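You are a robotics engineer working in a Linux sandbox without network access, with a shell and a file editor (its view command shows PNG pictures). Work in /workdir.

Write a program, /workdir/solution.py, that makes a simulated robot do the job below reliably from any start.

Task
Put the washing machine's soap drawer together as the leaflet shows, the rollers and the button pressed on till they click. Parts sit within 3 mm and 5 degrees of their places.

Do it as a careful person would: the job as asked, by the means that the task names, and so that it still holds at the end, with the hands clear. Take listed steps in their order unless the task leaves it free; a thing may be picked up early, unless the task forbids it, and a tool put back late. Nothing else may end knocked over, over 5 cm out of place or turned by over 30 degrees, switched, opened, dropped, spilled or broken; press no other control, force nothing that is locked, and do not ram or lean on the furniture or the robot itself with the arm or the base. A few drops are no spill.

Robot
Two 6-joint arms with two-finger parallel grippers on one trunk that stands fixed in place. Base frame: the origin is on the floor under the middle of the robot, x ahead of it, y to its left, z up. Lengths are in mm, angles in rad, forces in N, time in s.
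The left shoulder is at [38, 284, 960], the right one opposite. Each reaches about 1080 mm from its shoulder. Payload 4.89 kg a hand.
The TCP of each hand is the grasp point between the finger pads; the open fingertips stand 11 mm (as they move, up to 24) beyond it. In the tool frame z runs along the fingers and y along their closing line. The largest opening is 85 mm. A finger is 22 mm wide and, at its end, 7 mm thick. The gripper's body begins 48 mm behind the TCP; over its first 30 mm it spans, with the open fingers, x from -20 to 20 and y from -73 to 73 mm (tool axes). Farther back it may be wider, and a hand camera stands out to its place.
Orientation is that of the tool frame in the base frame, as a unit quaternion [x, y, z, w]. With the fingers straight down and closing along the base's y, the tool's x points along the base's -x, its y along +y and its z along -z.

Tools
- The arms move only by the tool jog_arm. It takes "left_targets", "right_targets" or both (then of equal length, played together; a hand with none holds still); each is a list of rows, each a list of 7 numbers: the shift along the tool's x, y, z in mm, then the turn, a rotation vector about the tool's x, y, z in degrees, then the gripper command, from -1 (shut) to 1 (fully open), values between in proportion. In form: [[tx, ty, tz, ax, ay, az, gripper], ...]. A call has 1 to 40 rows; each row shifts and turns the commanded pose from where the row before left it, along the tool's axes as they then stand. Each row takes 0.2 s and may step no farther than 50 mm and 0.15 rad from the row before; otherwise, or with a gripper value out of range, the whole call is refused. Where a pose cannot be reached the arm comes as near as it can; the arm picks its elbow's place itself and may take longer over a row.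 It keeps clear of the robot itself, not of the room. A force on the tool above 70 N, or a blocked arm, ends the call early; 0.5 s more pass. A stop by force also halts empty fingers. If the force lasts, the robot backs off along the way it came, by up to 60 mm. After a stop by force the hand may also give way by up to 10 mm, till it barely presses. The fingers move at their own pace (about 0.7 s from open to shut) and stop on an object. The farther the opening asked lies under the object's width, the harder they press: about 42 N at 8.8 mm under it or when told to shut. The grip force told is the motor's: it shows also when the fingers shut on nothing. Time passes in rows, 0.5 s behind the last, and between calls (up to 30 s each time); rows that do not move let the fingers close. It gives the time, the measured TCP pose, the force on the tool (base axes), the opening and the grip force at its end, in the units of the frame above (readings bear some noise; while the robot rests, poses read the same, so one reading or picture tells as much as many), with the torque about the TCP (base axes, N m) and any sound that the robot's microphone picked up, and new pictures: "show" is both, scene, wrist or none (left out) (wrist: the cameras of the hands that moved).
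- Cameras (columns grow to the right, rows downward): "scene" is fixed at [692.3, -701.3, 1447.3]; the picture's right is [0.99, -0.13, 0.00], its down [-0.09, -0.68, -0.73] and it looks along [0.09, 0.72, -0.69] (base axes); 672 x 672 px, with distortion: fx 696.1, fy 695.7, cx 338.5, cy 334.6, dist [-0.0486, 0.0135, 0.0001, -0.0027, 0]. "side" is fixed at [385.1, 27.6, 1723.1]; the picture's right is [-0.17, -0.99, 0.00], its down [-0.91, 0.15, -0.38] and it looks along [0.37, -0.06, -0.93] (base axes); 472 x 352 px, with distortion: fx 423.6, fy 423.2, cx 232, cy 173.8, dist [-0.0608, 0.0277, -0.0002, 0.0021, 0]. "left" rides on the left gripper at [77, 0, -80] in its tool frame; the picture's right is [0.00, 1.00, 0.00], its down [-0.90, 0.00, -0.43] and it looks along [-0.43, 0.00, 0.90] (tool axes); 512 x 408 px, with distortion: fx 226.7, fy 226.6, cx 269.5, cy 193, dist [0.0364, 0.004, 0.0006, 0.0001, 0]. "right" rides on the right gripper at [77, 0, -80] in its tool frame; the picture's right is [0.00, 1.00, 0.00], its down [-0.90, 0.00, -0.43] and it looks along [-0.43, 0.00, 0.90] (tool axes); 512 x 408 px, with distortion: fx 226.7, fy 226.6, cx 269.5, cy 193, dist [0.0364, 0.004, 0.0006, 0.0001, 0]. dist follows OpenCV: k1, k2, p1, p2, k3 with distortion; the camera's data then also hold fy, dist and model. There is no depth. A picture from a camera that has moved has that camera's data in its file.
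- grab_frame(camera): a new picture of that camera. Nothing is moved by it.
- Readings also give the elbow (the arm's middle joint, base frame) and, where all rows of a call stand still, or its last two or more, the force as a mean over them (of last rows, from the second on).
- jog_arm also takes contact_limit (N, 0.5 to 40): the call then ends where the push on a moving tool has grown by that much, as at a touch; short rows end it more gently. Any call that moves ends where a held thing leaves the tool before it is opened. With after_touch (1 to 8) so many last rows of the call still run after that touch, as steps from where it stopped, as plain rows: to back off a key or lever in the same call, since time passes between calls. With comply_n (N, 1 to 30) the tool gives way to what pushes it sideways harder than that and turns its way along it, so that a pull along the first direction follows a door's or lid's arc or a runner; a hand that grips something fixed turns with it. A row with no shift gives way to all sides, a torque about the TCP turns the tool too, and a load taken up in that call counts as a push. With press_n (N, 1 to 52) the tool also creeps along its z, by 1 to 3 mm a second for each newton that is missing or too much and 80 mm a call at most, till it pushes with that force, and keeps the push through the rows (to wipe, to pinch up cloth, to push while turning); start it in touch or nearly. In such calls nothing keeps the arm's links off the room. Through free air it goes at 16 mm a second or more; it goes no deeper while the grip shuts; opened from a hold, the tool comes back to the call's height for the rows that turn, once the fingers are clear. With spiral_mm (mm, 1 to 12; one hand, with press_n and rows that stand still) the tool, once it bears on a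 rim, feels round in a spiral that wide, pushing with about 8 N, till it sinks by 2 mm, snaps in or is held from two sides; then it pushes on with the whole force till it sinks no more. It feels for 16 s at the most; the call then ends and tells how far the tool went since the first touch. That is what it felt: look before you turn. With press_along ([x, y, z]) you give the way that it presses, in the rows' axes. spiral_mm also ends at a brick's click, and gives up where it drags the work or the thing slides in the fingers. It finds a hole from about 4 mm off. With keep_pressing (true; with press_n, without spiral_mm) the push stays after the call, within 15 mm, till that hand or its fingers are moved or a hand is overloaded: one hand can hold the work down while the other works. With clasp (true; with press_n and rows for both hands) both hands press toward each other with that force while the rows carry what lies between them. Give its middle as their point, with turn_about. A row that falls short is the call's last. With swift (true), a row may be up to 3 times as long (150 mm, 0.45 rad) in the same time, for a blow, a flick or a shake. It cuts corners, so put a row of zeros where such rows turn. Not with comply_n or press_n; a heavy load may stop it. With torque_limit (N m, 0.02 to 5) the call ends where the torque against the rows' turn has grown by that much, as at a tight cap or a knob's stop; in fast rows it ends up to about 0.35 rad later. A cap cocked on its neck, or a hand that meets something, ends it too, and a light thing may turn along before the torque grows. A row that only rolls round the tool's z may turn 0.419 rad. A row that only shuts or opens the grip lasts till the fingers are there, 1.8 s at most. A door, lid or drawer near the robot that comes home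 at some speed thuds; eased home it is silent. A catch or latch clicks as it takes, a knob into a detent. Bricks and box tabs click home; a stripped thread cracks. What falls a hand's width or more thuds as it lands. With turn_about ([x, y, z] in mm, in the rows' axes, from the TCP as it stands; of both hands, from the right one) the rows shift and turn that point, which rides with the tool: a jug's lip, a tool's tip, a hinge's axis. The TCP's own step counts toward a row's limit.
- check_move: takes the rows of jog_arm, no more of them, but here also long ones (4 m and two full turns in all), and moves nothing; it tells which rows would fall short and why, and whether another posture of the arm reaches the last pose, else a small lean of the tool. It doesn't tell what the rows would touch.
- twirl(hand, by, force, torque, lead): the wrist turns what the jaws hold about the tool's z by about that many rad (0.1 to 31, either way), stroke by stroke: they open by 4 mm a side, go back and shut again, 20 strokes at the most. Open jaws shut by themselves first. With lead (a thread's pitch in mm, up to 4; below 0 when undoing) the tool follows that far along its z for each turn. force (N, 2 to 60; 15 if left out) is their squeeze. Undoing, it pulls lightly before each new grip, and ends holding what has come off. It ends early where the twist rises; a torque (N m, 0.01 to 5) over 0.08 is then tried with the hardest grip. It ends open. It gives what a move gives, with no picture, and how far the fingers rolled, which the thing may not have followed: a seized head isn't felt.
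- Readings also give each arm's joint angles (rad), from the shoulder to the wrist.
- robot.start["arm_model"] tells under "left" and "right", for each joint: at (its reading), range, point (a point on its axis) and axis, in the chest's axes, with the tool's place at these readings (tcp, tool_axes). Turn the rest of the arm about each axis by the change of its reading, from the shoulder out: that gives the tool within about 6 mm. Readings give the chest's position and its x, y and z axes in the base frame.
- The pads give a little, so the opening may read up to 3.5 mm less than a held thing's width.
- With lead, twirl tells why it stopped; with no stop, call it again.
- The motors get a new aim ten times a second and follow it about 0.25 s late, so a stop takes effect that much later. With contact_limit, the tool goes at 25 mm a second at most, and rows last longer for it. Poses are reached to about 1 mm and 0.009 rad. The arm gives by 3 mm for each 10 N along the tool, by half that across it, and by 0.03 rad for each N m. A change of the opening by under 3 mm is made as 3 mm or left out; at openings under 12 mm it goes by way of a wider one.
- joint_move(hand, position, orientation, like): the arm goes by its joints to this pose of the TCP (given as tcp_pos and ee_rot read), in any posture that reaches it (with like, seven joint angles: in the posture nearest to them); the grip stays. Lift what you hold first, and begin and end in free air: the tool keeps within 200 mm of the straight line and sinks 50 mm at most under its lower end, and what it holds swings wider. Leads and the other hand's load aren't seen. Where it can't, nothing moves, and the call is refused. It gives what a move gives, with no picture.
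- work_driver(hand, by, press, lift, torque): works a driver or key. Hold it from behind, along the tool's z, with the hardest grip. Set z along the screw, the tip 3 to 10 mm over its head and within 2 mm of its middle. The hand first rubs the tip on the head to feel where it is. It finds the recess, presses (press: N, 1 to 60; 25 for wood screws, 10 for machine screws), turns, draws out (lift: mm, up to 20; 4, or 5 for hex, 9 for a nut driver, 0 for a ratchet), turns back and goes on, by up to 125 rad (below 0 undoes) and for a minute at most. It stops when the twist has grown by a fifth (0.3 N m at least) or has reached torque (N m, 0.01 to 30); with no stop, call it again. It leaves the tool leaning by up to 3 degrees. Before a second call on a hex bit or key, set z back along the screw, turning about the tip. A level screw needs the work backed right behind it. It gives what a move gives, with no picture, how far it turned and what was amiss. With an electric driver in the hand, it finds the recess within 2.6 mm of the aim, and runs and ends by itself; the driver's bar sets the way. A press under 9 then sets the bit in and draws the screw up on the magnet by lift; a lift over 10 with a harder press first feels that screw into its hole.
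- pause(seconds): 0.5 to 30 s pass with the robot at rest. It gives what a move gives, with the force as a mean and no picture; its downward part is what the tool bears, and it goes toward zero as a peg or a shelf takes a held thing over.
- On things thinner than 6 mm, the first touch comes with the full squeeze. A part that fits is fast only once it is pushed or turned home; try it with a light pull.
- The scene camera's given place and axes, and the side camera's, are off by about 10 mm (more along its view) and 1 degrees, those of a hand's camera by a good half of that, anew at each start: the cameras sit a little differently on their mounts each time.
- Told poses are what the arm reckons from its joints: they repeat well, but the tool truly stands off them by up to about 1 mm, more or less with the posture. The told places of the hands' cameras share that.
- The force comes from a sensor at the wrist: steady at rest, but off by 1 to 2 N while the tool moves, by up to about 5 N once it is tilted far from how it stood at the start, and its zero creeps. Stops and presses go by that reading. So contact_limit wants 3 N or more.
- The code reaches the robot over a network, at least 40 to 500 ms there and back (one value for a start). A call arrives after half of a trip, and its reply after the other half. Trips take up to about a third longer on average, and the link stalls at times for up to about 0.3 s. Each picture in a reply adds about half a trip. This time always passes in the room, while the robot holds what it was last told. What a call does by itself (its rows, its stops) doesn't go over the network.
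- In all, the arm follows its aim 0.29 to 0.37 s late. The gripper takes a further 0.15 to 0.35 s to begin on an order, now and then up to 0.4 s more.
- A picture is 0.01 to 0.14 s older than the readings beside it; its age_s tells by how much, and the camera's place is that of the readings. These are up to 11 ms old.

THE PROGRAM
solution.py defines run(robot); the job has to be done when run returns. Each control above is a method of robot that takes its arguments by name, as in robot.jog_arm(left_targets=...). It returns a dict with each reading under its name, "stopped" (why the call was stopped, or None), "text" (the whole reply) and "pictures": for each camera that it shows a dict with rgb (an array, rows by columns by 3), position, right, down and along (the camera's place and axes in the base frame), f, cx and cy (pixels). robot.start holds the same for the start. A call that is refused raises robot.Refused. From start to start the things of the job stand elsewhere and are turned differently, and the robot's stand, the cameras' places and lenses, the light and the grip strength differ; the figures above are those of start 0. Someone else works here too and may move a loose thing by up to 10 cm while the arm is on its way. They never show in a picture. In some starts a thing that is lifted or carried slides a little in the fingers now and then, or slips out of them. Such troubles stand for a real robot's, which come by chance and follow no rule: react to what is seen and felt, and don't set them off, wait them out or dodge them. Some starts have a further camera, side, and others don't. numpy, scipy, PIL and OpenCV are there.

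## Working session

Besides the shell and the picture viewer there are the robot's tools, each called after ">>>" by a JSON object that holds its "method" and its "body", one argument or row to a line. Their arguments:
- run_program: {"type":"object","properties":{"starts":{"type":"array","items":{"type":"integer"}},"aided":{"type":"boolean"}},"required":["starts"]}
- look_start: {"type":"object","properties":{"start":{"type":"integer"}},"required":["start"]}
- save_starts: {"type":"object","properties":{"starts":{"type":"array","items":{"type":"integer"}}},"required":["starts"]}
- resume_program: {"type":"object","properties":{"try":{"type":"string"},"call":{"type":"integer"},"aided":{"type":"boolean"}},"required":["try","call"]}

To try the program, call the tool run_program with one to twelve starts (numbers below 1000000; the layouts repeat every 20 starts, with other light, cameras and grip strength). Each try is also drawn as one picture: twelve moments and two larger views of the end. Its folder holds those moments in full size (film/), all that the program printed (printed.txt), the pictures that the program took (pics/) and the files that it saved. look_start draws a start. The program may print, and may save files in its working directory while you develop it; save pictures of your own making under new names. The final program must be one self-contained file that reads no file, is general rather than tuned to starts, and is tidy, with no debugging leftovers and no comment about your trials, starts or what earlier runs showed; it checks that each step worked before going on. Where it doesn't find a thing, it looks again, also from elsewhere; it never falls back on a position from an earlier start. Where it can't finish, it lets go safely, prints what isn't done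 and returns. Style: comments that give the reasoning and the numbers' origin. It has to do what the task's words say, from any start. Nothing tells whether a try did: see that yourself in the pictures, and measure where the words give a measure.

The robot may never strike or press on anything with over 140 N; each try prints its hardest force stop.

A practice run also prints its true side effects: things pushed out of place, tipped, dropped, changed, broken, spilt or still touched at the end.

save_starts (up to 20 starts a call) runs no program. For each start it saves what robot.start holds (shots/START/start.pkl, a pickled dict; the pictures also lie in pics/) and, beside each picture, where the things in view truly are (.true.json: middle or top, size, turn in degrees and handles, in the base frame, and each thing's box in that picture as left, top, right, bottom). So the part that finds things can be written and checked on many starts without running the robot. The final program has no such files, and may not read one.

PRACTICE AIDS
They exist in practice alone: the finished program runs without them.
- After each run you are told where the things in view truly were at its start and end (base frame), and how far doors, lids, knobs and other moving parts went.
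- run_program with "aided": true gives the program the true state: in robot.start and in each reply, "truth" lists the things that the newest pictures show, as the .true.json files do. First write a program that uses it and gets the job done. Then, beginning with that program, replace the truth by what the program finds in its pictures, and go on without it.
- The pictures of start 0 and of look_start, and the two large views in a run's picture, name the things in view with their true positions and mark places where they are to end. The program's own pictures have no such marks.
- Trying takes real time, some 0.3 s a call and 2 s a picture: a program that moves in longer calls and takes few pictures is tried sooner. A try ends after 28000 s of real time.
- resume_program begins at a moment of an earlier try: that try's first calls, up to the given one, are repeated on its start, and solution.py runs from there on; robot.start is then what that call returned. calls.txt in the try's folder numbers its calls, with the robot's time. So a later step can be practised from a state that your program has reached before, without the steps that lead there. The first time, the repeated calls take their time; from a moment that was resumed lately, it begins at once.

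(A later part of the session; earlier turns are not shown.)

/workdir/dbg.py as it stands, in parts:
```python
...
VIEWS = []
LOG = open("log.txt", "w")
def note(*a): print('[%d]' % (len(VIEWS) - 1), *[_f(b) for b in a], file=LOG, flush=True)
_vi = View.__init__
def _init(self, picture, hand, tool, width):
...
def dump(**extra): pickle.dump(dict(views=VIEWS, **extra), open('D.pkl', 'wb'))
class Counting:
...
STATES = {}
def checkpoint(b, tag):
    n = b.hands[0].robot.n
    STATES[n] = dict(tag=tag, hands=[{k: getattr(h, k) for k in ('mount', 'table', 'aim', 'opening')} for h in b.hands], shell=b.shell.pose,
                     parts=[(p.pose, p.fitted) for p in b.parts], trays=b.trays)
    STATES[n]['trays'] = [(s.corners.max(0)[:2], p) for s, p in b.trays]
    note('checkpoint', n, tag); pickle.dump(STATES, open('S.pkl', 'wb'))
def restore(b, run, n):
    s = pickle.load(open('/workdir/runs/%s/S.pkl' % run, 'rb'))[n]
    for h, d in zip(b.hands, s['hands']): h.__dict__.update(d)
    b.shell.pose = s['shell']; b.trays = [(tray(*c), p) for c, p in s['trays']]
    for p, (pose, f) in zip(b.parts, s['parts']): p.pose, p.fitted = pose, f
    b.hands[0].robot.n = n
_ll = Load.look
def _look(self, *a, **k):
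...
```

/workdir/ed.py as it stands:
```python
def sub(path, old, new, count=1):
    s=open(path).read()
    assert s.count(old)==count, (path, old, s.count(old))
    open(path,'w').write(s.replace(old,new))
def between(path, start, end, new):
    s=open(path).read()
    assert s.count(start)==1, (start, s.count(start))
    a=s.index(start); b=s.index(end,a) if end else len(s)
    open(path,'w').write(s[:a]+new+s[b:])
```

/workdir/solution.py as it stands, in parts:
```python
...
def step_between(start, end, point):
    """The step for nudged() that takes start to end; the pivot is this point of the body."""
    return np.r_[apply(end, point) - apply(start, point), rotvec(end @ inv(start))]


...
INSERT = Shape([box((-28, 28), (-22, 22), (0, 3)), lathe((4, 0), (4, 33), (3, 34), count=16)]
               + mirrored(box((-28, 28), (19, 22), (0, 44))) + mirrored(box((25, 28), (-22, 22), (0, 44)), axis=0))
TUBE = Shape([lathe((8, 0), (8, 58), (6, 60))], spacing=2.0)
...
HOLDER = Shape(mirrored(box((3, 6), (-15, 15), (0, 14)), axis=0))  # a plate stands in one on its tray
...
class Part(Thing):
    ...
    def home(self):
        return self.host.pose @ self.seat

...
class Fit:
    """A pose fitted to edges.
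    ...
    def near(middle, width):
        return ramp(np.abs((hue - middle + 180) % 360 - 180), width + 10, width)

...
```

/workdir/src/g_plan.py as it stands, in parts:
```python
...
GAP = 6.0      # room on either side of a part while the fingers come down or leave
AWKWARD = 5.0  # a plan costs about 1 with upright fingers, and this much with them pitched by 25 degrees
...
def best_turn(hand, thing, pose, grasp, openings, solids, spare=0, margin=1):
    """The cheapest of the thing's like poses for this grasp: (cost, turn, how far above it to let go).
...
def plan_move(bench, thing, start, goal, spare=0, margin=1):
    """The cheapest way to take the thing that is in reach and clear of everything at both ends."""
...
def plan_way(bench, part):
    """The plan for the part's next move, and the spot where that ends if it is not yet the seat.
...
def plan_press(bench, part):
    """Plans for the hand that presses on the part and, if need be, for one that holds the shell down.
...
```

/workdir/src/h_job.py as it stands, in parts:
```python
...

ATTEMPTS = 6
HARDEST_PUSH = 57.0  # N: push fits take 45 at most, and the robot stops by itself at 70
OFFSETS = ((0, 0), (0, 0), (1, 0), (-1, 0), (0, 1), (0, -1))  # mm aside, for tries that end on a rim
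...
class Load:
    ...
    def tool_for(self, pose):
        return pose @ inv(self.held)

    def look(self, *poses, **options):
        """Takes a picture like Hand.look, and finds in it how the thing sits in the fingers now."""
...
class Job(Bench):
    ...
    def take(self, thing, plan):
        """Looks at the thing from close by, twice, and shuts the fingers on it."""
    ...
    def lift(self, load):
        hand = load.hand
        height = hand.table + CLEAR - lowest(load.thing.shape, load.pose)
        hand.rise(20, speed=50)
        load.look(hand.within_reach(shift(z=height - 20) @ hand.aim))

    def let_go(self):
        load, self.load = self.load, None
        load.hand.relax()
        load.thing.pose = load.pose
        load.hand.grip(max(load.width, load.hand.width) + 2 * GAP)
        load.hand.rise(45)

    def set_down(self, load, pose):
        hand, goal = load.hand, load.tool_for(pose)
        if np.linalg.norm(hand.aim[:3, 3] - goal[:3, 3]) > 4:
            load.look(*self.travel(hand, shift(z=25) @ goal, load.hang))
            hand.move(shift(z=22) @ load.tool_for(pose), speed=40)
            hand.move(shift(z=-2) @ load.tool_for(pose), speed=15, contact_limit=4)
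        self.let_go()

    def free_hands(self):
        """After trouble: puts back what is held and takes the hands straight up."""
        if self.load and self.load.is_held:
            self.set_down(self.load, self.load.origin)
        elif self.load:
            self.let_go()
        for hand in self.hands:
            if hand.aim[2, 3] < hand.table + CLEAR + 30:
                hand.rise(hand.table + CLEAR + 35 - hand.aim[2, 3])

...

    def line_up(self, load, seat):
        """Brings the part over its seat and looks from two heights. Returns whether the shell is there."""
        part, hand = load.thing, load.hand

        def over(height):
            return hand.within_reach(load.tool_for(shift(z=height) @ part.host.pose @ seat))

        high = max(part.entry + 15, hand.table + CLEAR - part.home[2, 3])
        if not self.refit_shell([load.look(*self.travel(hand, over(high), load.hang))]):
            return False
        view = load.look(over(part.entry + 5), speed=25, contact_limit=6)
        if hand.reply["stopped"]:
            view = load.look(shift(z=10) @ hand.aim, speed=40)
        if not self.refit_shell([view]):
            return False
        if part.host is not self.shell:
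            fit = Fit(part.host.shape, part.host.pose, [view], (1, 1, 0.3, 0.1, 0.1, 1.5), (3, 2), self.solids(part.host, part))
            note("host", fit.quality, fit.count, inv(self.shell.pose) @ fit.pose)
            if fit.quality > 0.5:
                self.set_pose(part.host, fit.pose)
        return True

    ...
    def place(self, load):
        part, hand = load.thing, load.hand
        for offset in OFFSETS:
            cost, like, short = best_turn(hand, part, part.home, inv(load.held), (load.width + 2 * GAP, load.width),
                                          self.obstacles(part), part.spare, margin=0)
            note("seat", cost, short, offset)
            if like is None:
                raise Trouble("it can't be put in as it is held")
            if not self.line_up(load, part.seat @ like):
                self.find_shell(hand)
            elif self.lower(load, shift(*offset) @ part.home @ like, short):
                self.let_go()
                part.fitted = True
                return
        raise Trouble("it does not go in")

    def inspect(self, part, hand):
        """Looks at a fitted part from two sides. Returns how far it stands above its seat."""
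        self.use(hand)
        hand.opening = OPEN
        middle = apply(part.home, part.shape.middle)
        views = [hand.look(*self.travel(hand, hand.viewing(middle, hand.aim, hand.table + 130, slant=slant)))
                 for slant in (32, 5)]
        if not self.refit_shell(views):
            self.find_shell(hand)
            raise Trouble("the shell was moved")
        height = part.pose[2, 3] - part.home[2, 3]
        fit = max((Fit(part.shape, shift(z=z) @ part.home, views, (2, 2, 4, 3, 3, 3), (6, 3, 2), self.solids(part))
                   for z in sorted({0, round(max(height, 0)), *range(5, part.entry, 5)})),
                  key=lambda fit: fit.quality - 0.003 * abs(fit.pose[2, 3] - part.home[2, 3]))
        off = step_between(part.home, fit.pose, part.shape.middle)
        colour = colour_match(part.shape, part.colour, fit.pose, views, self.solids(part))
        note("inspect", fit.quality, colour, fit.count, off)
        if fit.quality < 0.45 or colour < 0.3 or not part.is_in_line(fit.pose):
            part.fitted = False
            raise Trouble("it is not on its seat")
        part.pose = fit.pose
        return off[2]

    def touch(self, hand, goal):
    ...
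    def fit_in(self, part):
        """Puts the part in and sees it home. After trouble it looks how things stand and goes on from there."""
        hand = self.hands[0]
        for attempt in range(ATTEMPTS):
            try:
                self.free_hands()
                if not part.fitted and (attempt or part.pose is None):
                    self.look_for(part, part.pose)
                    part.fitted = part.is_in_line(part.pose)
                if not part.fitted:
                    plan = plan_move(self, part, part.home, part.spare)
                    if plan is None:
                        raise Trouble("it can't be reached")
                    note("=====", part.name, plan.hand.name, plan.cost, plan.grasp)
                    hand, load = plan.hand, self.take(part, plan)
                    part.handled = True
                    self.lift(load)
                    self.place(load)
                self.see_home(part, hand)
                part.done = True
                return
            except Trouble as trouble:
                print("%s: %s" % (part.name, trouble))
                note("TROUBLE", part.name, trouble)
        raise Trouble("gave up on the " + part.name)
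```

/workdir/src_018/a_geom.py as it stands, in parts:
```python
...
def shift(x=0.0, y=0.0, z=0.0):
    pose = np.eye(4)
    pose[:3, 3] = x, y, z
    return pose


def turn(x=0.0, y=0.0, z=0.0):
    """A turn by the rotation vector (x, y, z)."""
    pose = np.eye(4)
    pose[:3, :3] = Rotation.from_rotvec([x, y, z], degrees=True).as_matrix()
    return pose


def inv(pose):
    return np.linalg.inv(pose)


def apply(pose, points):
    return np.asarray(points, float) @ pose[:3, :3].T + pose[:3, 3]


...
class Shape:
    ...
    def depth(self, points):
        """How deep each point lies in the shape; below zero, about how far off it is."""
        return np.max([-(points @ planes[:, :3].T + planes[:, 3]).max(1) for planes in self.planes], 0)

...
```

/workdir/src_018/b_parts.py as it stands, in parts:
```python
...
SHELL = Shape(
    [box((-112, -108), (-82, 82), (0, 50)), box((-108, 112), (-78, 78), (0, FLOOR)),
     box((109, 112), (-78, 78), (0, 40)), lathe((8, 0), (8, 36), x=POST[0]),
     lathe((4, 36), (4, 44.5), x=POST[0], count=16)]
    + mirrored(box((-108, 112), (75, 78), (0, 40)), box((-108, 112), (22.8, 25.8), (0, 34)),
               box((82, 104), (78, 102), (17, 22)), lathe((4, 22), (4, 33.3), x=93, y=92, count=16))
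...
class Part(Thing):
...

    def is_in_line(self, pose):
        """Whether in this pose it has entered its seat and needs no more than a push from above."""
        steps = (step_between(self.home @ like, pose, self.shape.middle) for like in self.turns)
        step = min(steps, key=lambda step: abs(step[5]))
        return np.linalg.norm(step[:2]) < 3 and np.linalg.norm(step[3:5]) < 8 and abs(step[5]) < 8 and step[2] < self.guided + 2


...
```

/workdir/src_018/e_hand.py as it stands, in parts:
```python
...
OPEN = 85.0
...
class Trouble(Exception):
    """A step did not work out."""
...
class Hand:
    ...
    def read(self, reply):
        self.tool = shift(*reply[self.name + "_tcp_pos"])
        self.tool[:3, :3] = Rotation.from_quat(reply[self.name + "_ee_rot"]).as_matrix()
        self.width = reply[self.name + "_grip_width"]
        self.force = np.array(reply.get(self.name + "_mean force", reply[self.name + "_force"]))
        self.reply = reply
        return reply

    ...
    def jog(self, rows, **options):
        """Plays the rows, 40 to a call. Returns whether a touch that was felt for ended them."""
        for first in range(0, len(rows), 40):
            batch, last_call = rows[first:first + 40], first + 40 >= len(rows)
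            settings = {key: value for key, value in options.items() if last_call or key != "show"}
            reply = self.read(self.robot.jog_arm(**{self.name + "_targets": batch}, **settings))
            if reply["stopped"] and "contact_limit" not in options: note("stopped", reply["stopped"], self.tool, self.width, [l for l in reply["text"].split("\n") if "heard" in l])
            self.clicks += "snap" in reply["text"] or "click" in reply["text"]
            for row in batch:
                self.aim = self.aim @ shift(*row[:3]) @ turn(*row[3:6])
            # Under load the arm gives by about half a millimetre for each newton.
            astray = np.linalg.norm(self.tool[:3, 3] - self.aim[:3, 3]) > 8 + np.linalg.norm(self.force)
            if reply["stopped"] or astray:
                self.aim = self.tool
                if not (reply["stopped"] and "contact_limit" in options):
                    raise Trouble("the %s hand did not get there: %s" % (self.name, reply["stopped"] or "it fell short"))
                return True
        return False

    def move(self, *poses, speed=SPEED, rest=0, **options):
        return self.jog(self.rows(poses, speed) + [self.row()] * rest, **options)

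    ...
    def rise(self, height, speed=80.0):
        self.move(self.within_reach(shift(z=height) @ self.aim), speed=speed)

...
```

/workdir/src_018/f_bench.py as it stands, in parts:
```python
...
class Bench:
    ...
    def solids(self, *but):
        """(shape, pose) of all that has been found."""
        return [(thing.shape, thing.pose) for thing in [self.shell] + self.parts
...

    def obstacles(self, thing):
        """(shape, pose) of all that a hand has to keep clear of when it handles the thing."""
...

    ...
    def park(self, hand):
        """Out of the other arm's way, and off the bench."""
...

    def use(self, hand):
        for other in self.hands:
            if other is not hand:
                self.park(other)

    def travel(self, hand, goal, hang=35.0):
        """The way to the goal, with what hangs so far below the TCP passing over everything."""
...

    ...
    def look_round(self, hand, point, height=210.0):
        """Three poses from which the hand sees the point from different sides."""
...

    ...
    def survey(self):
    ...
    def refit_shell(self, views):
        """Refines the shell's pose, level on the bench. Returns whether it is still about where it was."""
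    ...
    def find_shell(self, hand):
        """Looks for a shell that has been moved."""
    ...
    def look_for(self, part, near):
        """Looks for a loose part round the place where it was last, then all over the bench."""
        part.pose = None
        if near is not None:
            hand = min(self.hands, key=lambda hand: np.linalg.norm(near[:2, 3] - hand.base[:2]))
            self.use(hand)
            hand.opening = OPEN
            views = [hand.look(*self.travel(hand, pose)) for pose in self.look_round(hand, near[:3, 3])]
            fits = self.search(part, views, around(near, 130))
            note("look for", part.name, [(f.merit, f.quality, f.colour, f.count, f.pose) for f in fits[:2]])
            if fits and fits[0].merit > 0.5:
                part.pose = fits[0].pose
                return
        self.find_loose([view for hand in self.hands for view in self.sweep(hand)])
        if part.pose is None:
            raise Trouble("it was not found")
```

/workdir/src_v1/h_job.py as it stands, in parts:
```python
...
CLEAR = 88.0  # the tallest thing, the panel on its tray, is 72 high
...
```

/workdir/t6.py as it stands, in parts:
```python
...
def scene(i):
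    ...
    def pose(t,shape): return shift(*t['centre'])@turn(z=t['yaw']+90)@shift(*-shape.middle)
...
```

```bash
cd /workdir && cat > /tmp/e2.py <<'EOF'
from ed import *
G='src/g_plan.py'; H='src/h_job.py'
sub(H,'ATTEMPTS = 6\n','ATTEMPTS = 7\n')
between(H,'    def free_hands(self):','    def line_up','''    def turn_for(self, load, pose, spare=0):
        """Which way round to put the load in this pose, as it is held now, and how far above it to let go."""
        cost, like, short = best_turn(load.hand, load.thing, pose, inv(load.held), (load.width + 2 * GAP, load.width),
                                      self.obstacles(load.thing), spare, margin=0)
        note("seat", cost, short)
        if like is None:
            raise Trouble("it can't be put there as it is held")
        return like, short

    def free_hands(self):
        """After trouble: puts back what is held and takes the hands straight up."""
        if self.load and self.load.is_held:
            self.set_down(self.load, self.load.origin)
        elif self.load:
            self.let_go()
        for hand in self.hands:
            if hand.aim[2, 3] < hand.table + CLEAR + 30:
                hand.rise(hand.table + CLEAR + 35 - hand.aim[2, 3])

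    def draw_shell_nearer(self):
        """If the pins at the shell's rear take fingers pitched by over 16 degrees, slides it 4 cm toward the robot."""
        costs = [plan_press(self, part)[0].cost for part in self.parts if part.clicks]
        note("reach", costs)
        if max(costs) < 2.3:
            return
        others = self.obstacles(self.shell)

        def room(pose):
            return min((-shape.depth(apply(inv(other) @ pose, SHELL.points)).max() for shape, other in others), default=8)

        goal = max((shift(-40, y) @ self.shell.pose for y in (0, 10, -10)), key=lambda pose: min(room(pose), 8))
        plan = plan_move(self, self.shell, self.shell.pose, goal)
        note("draw", room(goal), goal, plan.cost)
        if plan.hand and room(goal) > 2:
            load = self.take(self.shell, plan)
            load.hand.move(load.tool_for(goal), speed=25, contact_limit=15)
            self.let_go()
            self.find_shell(plan.hand)

    def share_out(self, part):
        """Of two like parts that are still loose, gives each seat the one that is easier to bring there."""
        def effort(which):
            return min(plan_move(self, which, which.pose, which.home).cost, 2 * AWKWARD)

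        for twin in self.parts:
            if twin is not part and part.is_like(twin) and twin.pose is not None and not twin.fitted:
                before = effort(part) + effort(twin)
                part.pose, twin.pose = twin.pose, part.pose
                if effort(part) + effort(twin) >= before:
                    part.pose, twin.pose = twin.pose, part.pose

''')
sub(H,'''            cost, like, short = best_turn(hand, part, part.home, inv(load.held), (load.width + 2 * GAP, load.width),
                                          self.obstacles(part), part.spare, margin=0)
            note("seat", cost, short, offset)
            if like is None:
                raise Trouble("it can't be put in as it is held")
''','''            like, short = self.turn_for(load, part.home, part.spare)
''')
sub(H,'''                    plan = plan_move(self, part, part.home, part.spare)
                    if plan is None:
                        raise Trouble("it can't be reached")
                    note("=====", part.name, plan.hand.name, plan.cost, plan.grasp)
                    hand, load = plan.hand, self.take(part, plan)
                    part.handled = True
                    self.lift(load)
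''','''                    self.share_out(part)
                    plan, stopover = plan_way(self, part)
                    note("=====", part.name, plan.hand.name, plan.cost, plan.grasp, stopover)
                    hand, load = plan.hand, self.take(part, plan)
                    part.handled = True
                    self.lift(load)
                    if stopover is not None:
                        self.set_down(load, stopover @ self.turn_for(load, stopover)[0])
                        continue
''')
sub('src/b_parts.py','''    def is_in_line(self, pose):''','''    def is_like(self, other):
        return (self.shape, self.colour) == (other.shape, other.colour)

    def is_in_line(self, pose):''')
EOF
python3 /tmp/e2.py && cat > t16.py <<'EOF'
# Monte Carlo: a part is moved by up to 10 cm just before its turn; is there a plan?
from t6 import *
rng=np.random.default_rng(int(sys.argv[1]))
def free(b,p,pose,gap):
    pts=apply(pose,np.vstack([p.shape.points,p.shape.skin]))
    return all(s.depth(apply(inv(q),pts)).max()<-gap for s,q in b.solids(p)+[h for h in b.holders if h[1] is not p.pose])
def on_ground(b,p,pose):
    for z in (740,744):
        q=pose.copy();q[2,3]=z
        pts=apply(q,np.vstack([p.shape.points,p.shape.skin]))
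        if all(s.depth(apply(inv(t),pts)).max()<0.1 for s,t in b.trays):
            if z==740: return q
            c=apply(q,p.shape.corners);c[:,2]=742
            if any((s.depth(apply(inv(t),c))>0).all() for s,t in b.trays): return q
for i in map(int,sys.argv[2:]):
    b=scene(i);t0=time.time();s=''
    if max(plan_press(b,p)[0].cost for p in b.parts if p.clicks)>2.3: b.shell.pose=shift(-40)@b.shell.pose;s+=' DRAW'
    for p in b.parts:
        b.share_out(p);p0=p.pose
        for k in range(2):
            for _ in range(300):
                a=rng.uniform(0,2*np.pi);d=rng.uniform(50,100)
                q=on_ground(b,p,shift(d*np.cos(a),d*np.sin(a))@p0@turn(z=rng.uniform(-20,20)))
                if q is not None and free(b,p,q,8) and 600<q[0,3]<990: break
            else: continue
            p.pose=q
            try:
                pl,st=plan_way(b,p)
                if st is not None: s+=' | %s STOP %.1f (%.0f %.0f)'%(p.name,pl.cost,*q[:2,3])
                elif pl.cost>5: s+=' | %s %.1f'%(p.name,pl.cost)
            except Trouble: s+=' | %s NONE (%.0f %.0f)'%(p.name,*q[:2,3])
            p.pose=p0
        p.pose=p.home;p.fitted=True
    print(i,'%.0fs'%(time.time()-t0),s,flush=True)
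EOF
(timeout 560 python3 t16.py 1 9 1 2 3 4 5 6 7 8 0 > /tmp/a.txt & timeout 560 python3 t16.py 2 19 18 10 11 12 13 14 15 16 17 > /tmp/b.txt; wait); cat /tmp/a.txt /tmp/b.txt
```

```text
9 54s  DRAW | left roller STOP 3.6 (901 -239) | left roller STOP 3.6 (786 -293) | right roller 6.3
1 11s 
2 20s  | flap 5.6
3 41s  | button 5.6
4 11s  | panel NONE (942 -205) | panel NONE (941 -163)
5 33s  | left roller STOP 4.8 (746 -424)
6 20s 
7 15s 
8 40s  | flap 8.9 | left roller 5.8
0 54s  | pink cover STOP 3.7 (675 269) | left roller 5.2 | left roller STOP 5.9 (730 -155)
19 22s  DRAW
18 55s  DRAW | left roller STOP 3.5 (798 -285) | left roller 7.7 | panel NONE (956 -220) | panel NONE (979 -313)
10 31s  | right roller 5.8 | panel 5.2
11 15s 
12 18s 
13 17s 
14 20s  DRAW
15 20s  DRAW | flap 5.3
16 18s  DRAW
17 17s  | flap 8.2
```

```bash
cd /workdir && cat > /tmp/e3.py <<'EOF'
from ed import *
H='src/h_job.py'; E='src/e_hand.py'
sub(H,'''        """After trouble: puts back what is held and takes the hands straight up."""
        if self.load and self.load.is_held:
            self.set_down(self.load, self.load.origin)
        elif self.load:
            self.let_go()
''','''        """After trouble: puts back what hangs in a hand, lets go of what stands, and takes the hands straight up."""
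        load = self.load
        if load and load.is_held and load.thing is not self.shell and not load.thing.is_in_line(load.pose):
            self.set_down(load, load.origin)
        elif load:
            self.let_go()
''')
between(H,'    def draw_shell_nearer(self):','    def share_out','''    def draw_shell_nearer(self):
        """If the pins at the shell's rear take fingers pitched by over 16 degrees, slides it 4 cm toward the robot."""
        costs = [plan_press(self, part)[0].cost for part in self.parts if part.clicks]
        note("reach", costs)
        if max(costs) < 2.3:
            return
        others = self.obstacles(self.shell)

        def room(pose):
            return min([8] + [-shape.depth(apply(inv(other) @ pose, SHELL.points)).max() for shape, other in others])

        for _ in range(2):
            goal = max((shift(-40, y) @ self.shell.pose for y in (0, 10, -10)), key=room)
            plan = plan_move(self, self.shell, self.shell.pose, goal)
            note("draw", room(goal), goal, plan.cost)
            if not plan.hand or room(goal) < 2:
                return
            load = None
            try:
                load = self.take(self.shell, plan)
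                load.hand.move(load.tool_for(goal), speed=25, contact_limit=15)
            except Trouble as trouble:
                print("shell: %s" % trouble)
            self.free_hands()
            self.find_shell(plan.hand)
            if load:
                return

''')
s=open(H).read()
s+='''
    def look_over(self):
        """Looks at the whole drawer once more. A part that no longer shows on its seat is seen to again."""
        middle = apply(self.shell.pose, SHELL.middle)
        hand = self.nearest_hand(middle)
        self.use(hand)
        hand.opening = OPEN
        views = [hand.look(*self.travel(hand, pose)) for pose in self.look_round(hand, middle, 150)]
        if not self.refit_shell(views):
            self.find_shell(hand)
        # The covers hide the inserts and the tubes, and can only lie right if those do.
        for part in self.parts:
            if part.shape not in (INSERT, TUBE):
                fit = Fit(part.shape, part.home, views, (2, 2, 3, 3, 3, 3), (4, 3, 2), self.solids(part))
                note("over", part.name, fit.quality, fit.count, step_between(part.home, fit.pose, part.shape.middle))
                if fit.quality < 0.45 or np.linalg.norm((fit.pose - part.home)[:3, 3]) > 3:
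                    self.fit_in(part)

    def assemble(self):
        self.survey()
        self.draw_shell_nearer()
        for part in self.parts:
            self.fit_in(part)
        self.look_over()

    def withdraw(self):
        """Ends with empty hands, well clear of the bench."""
        for _ in range(3):
            try:
                self.free_hands()
                for hand in self.hands:
                    self.park(hand)
                return
            except Trouble as trouble:
                print(trouble)


def run(robot):
    job = Job(robot)
    try:
        job.assemble()
    except Trouble as trouble:
        print("Stopped: %s." % trouble)
    job.withdraw()
    missing = [part.name for part in job.parts if not part.done]
    print("Not done: %s." % ", ".join(missing) if missing else "The soap drawer is put together.")
'''
open(H,'w').write(s)
sub(H,'''        hand = self.hands[0]
        for attempt in range(ATTEMPTS):''','''        hand, part.done = self.nearest_hand(part.home[:3, 3]), False
        for attempt in range(ATTEMPTS):''')
sub(H,'''        off = step_between(part.home, fit.pose, part.shape.middle)
''','')
sub(H,'note("inspect", fit.quality, colour, fit.count, off)','note("inspect", fit.quality, colour, fit.count, step_between(part.home, fit.pose, part.shape.middle))')
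sub(H,'        return off[2]\n','        return step_between(part.home, fit.pose, part.shape.middle)[2]\n')
F='src/f_bench.py'
sub(F,'''    def use(self, hand):''','''    def nearest_hand(self, point):
        return min(self.hands, key=lambda hand: np.linalg.norm(point - hand.base))

    def use(self, hand):''')
sub(F,'hand = min(self.hands, key=lambda hand: np.linalg.norm(near[:2, 3] - hand.base[:2]))','hand = self.nearest_hand(near[:3, 3])')
sub(E,'''            reply = self.read(self.robot.jog_arm(**{self.name + "_targets": batch}, **settings))
            if reply["stopped"] and "contact_limit" not in options: note("stopped", reply["stopped"], self.tool, self.width, [l for l in reply["text"].split("\\n") if "heard" in l])
''','''            try:
                reply = self.read(self.robot.jog_arm(**{self.name + "_targets": batch}, **settings))
            except self.robot.Refused as refusal:
                raise Trouble("the %s hand's move was refused: %s" % (self.name, refusal)) from None
            note(*(["stopped", reply["stopped"], self.tool, self.width, [l for l in reply["text"].split("\\n") if "heard" in l]] if reply["stopped"] and "contact_limit" not in options else []))
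''')
sub('dbg.py',"def note(*a): print(","def note(*a):\n    if a: print(")
sub('dbg.py',"    b.hands[0].robot.n = n\n","    b.hands[0].robot.n = n; b.holders = s.get('holders', [])\n    for p in b.parts: p.done = p.handled = p.clicked = p.fitted\n")
sub('dbg.py',"trays=b.trays)","trays=b.trays)\n    STATES[n]['holders'] = [p for s, p in b.holders]")
sub('dbg.py',"b.holders = s.get('holders', [])","b.holders = [(HOLDER, p) for p in s.get('holders', [])]")
EOF
python3 /tmp/e3.py && cat > exp6.py <<'EOF'
RESUME=None
_run=run;_fit=Job.fit_in;_init0=Job.__init__;_draw=Job.draw_shell_nearer;_over=Job.look_over;_survey=Job.survey
JOB=[]
def _i(self,robot): _init0(self,robot);JOB.append(self)
def _fi(self,p):
    if RESUME and p.done and not getattr(self,'over',0): return
    checkpoint(self,p.name);_fit(self,p)
def _d(self):
    self.s0=self.shell.pose
    if RESUME and any(p.fitted for p in self.parts): return
    checkpoint(self,'draw');_draw(self)
def _o(self): self.over=1;checkpoint(self,'end');_over(self)
Job.__init__=_i;Job.fit_in=_fi;Job.draw_shell_nearer=_d;Job.look_over=_o
if RESUME: Job.survey=lambda self: restore(self,*RESUME)
def run(robot):
    t0=time.time()
    try: _run(Counting(robot))
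    finally:
        b=JOB[0];dump(mounts={h.name:h.mount for h in b.hands},shell=b.shell.pose,shell0=getattr(b,'s0',None))
    print('real',round(time.time()-t0),'cpu',round(time.process_time()),'views',len(VIEWS))
EOF
./mk.sh dbg.py exp6.py && python3 -c "import solution" && rm -f log.txt; python3 -m pyflakes solution.py 2>&1 | head
```

```text
python3.13: No module named pyflakes
```

>>> {"method": "run_program", "body": {
  "starts": [129,119,149,158],
  "aided": true
}}

```text
start 129: the program ran to its end; ended at 771 s after 338 calls; force stops 0; side effects: none; picture: runs/019_start129/film.png
truly, at the start (base frame, mm): soap drawer shell middle [853.0, -31.0, 765.0], turned -95.0 degrees; blue softener insert middle [894.0, 166.0, 766.0], turned -97.0 degrees; white siphon tube middle [737.0, 184.0, 774.0], turned -97.0 degrees; blue softener cover middle [807.0, 176.0, 750.0], turned -97.0 degrees; pink bleach insert middle [887.0, 262.0, 766.0], turned -116.0 degrees; white siphon tube middle [748.0, 274.0, 774.0], turned -97.0 degrees; pink bleach cover middle [830.0, 348.0, 749.0], turned -78.0 degrees; blue liquid flap middle [878.0, -330.0, 772.0], turned -88.0 degrees; grey prewash comb middle [874.0, -230.0, 772.0], turned -88.0 degrees; white front panel middle [945.0, -277.0, 778.0], turned -88.0 degrees; black guide roller middle [814.0, -223.0, 751.0], turned -88.0 degrees; black guide roller middle [819.0, -343.0, 751.0], turned -88.0 degrees; orange release button middle [816.0, -283.0, 752.0], turned -88.0 degrees; cup tray middle [826.0, 219.0, 746.0], turned -97.0 degrees; panel tray middle [876.0, -280.0, 749.0], turned -88.0 degrees
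truly, at the end (base frame, mm): soap drawer shell middle [813.0, -30.0, 765.0], turned -94.0 degrees; blue softener insert middle [764.0, -27.0, 766.0], turned -94.0 degrees; white siphon tube middle [850.0, -32.0, 780.0], turned -128.0 degrees; blue softener cover middle [764.0, -27.0, 788.0], turned -95.0 degrees; pink bleach insert middle [850.0, -32.0, 766.0], turned -94.0 degrees; white siphon tube middle [764.0, -27.0, 780.0], turned -120.0 degrees; pink bleach cover middle [849.0, -33.0, 788.0], turned 86.0 degrees; blue liquid flap middle [849.0, 18.0, 772.0], turned -94.0 degrees; grey prewash comb middle [792.0, -79.0, 772.0], turned -94.0 degrees; white front panel middle [699.0, -22.0, 774.0], turned -94.0 degrees; black guide roller middle [912.0, 55.0, 770.0], turned -139.0 degrees; black guide roller middle [900.0, -128.0, 770.0], turned 179.0 degrees; orange release button middle [903.0, -36.0, 784.0], turned -93.0 degrees
truly, parts that move: teal welcome box inner wall turns from 90 (shut) to 0 (open) degrees: -0 at the start, -0 to -0 on the way, -0 at the end
The soap drawer is put together.
real 1218 cpu 129 views 130

start 119: the program ran to its end; ended at 677 s after 319 calls; force stops 0; side effects: none; picture: runs/019_start119/film.png
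truly, at the start (base frame, mm): soap drawer shell middle [843.0, -38.0, 765.0], turned -88.0 degrees; blue softener insert middle [851.0, 167.0, 766.0], turned -84.0 degrees; white siphon tube middle [694.0, 150.0, 774.0], turned -84.0 degrees; blue softener cover middle [764.0, 157.0, 750.0], turned -84.0 degrees; pink bleach insert middle [842.0, 256.0, 766.0], turned -84.0 degrees; white siphon tube middle [685.0, 239.0, 774.0], turned -84.0 degrees; pink bleach cover middle [754.0, 247.0, 750.0], turned -84.0 degrees; blue liquid flap middle [777.0, -333.0, 772.0], turned -83.0 degrees; grey prewash comb middle [766.0, -234.0, 772.0], turned -83.0 degrees; white front panel middle [840.0, -276.0, 778.0], turned -83.0 degrees; black guide roller middle [705.0, -231.0, 751.0], turned -83.0 degrees; black guide roller middle [719.0, -350.0, 751.0], turned -83.0 degrees; orange release button middle [712.0, -290.0, 752.0], turned -83.0 degrees; cup tray middle [773.0, 204.0, 746.0], turned -84.0 degrees; panel tray middle [772.0, -283.0, 749.0], turned -83.0 degrees
truly, at the end (base frame, mm): soap drawer shell middle [805.0, -39.0, 765.0], turned -87.0 degrees; blue softener insert middle [756.0, -42.0, 766.0], turned -87.0 degrees; white siphon tube middle [842.0, -38.0, 780.0], turned -96.0 degrees; blue softener cover middle [756.0, -43.0, 788.0], turned -88.0 degrees; pink bleach insert middle [842.0, -38.0, 766.0], turned -87.0 degrees; white siphon tube middle [756.0, -43.0, 780.0], turned -111.0 degrees; pink bleach cover middle [841.0, -39.0, 788.0], turned -87.0 degrees; blue liquid flap middle [835.0, 13.0, 772.0], turned -87.0 degrees; grey prewash comb middle [789.0, -91.0, 772.0], turned -87.0 degrees; white front panel middle [691.0, -44.0, 774.0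], turned -87.0 degrees; black guide roller middle [893.0, 57.0, 770.0], turned -128.0 degrees; black guide roller middle [902.0, -127.0, 770.0], turned -169.0 degrees; orange release button middle [895.0, -35.0, 784.0], turned -82.0 degrees; panel tray middle [772.0, -283.0, 749.0], turned -83.0 degrees; cup tray middle [773.0, 204.0, 746.0], turned -84.0 degrees
The soap drawer is put together.
real 1083 cpu 112 views 125

start 149: the program ran to its end; ended at 847 s after 360 calls; force stops 0; side effects: none; picture: runs/019_start149/film.png
truly, at the start (base frame, mm): soap drawer shell middle [853.0, -31.0, 765.0], turned -95.0 degrees; blue softener insert middle [894.0, 166.0, 766.0], turned -97.0 degrees; white siphon tube middle [737.0, 184.0, 774.0], turned -97.0 degrees; blue softener cover middle [807.0, 176.0, 750.0], turned -97.0 degrees; pink bleach insert middle [887.0, 262.0, 766.0], turned -116.0 degrees; white siphon tube middle [748.0, 274.0, 774.0], turned -97.0 degrees; pink bleach cover middle [830.0, 348.0, 749.0], turned -78.0 degrees; blue liquid flap middle [878.0, -330.0, 772.0], turned -88.0 degrees; grey prewash comb middle [874.0, -230.0, 772.0], turned -88.0 degrees; white front panel middle [945.0, -277.0, 778.0], turned -88.0 degrees; black guide roller middle [814.0, -223.0, 751.0], turned -88.0 degrees; black guide roller middle [819.0, -343.0, 751.0], turned -88.0 degrees; orange release button middle [816.0, -283.0, 752.0], turned -88.0 degrees; cup tray middle [826.0, 219.0, 746.0], turned -97.0 degrees
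truly, at the end (base frame, mm): soap drawer shell middle [813.0, -32.0, 765.0], turned -95.0 degrees; blue softener insert middle [764.0, -28.0, 766.0], turned -95.0 degrees; white siphon tube middle [850.0, -34.0, 780.0], turned -110.0 degrees; blue softener cover middle [764.0, -29.0, 788.0], turned -95.0 degrees; pink bleach insert middle [849.0, -35.0, 766.0], turned -95.0 degrees; white siphon tube middle [764.0, -29.0, 780.0], turned -119.0 degrees; pink bleach cover middle [849.0, -34.0, 788.0], turned -95.0 degrees; blue liquid flap middle [849.0, 16.0, 772.0], turned -95.0 degrees; grey prewash comb middle [790.0, -81.0, 772.0], turned -95.0 degrees; white front panel middle [699.0, -23.0, 774.0], turned -95.0 degrees; black guide roller middle [913.0, 52.0, 770.0], turned -140.0 degrees; black guide roller middle [898.0, -131.0, 770.0], turned -162.0 degrees; orange release button middle [903.0, -39.0, 784.0], turned -67.0 degrees
The soap drawer is put together.
real 1386 cpu 128 views 131

start 158: the program ran to its end; ended at 780 s after 391 calls; force stops 0; side effects: none; picture: runs/019_start158/film.png
truly, at the start (base frame, mm): soap drawer shell middle [838.0, -26.0, 765.0], turned -96.0 degrees; blue softener insert middle [924.0, 165.0, 766.0], turned -90.0 degrees; white siphon tube middle [766.0, 165.0, 774.0], turned -90.0 degrees; blue softener cover middle [836.0, 165.0, 750.0], turned -90.0 degrees; pink bleach insert middle [867.0, 255.0, 766.0], turned -118.0 degrees; white siphon tube middle [766.0, 255.0, 774.0], turned -90.0 degrees; pink bleach cover middle [861.0, 382.0, 747.0], turned 109.0 degrees; blue liquid flap middle [825.0, -327.0, 772.0], turned -88.0 degrees; grey prewash comb middle [821.0,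 -227.0, 772.0], turned -88.0 degrees; white front panel middle [891.0, -274.0, 778.0], turned -88.0 degrees; black guide roller middle [760.0, -220.0, 751.0], turned -88.0 degrees; black guide roller middle [765.0, -340.0, 751.0], turned -88.0 degrees; orange release button middle [763.0, -280.0, 752.0], turned -88.0 degrees; panel tray middle [823.0, -277.0, 749.0], turned -88.0 degrees; cup tray middle [850.0, 210.0, 746.0], turned -90.0 degrees
truly, at the end (base frame, mm): soap drawer shell middle [800.0, -25.0, 765.0], turned -95.0 degrees; blue softener insert middle [751.0, -21.0, 766.0], turned -95.0 degrees; white siphon tube middle [837.0, -29.0, 780.0], turned -102.0 degrees; blue softener cover middle [751.0, -20.0, 789.0], turned -95.0 degrees; pink bleach insert middle [837.0, -28.0, 766.0], turned -95.0 degrees; white siphon tube middle [751.0, -21.0, 780.0], turned -116.0 degrees; pink bleach cover middle [837.0, -28.0, 788.0], turned 85.0 degrees; blue liquid flap middle [836.0, 23.0, 772.0], turned -95.0 degrees; grey prewash comb middle [778.0, -73.0, 772.0], turned -95.0 degrees; white front panel middle [687.0, -15.0, 774.0], turned -95.0 degrees; black guide roller middle [901.0, 59.0, 770.0], turned -138.0 degrees; black guide roller middle [885.0, -125.0, 770.0], turned -2.0 degrees; orange release button middle [890.0, -33.0, 784.0], turned -77.0 degrees; panel tray middle [823.0, -277.0, 749.0], turned -88.0 degrees
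The soap drawer is put together.
real 1339 cpu 127 views 135
```

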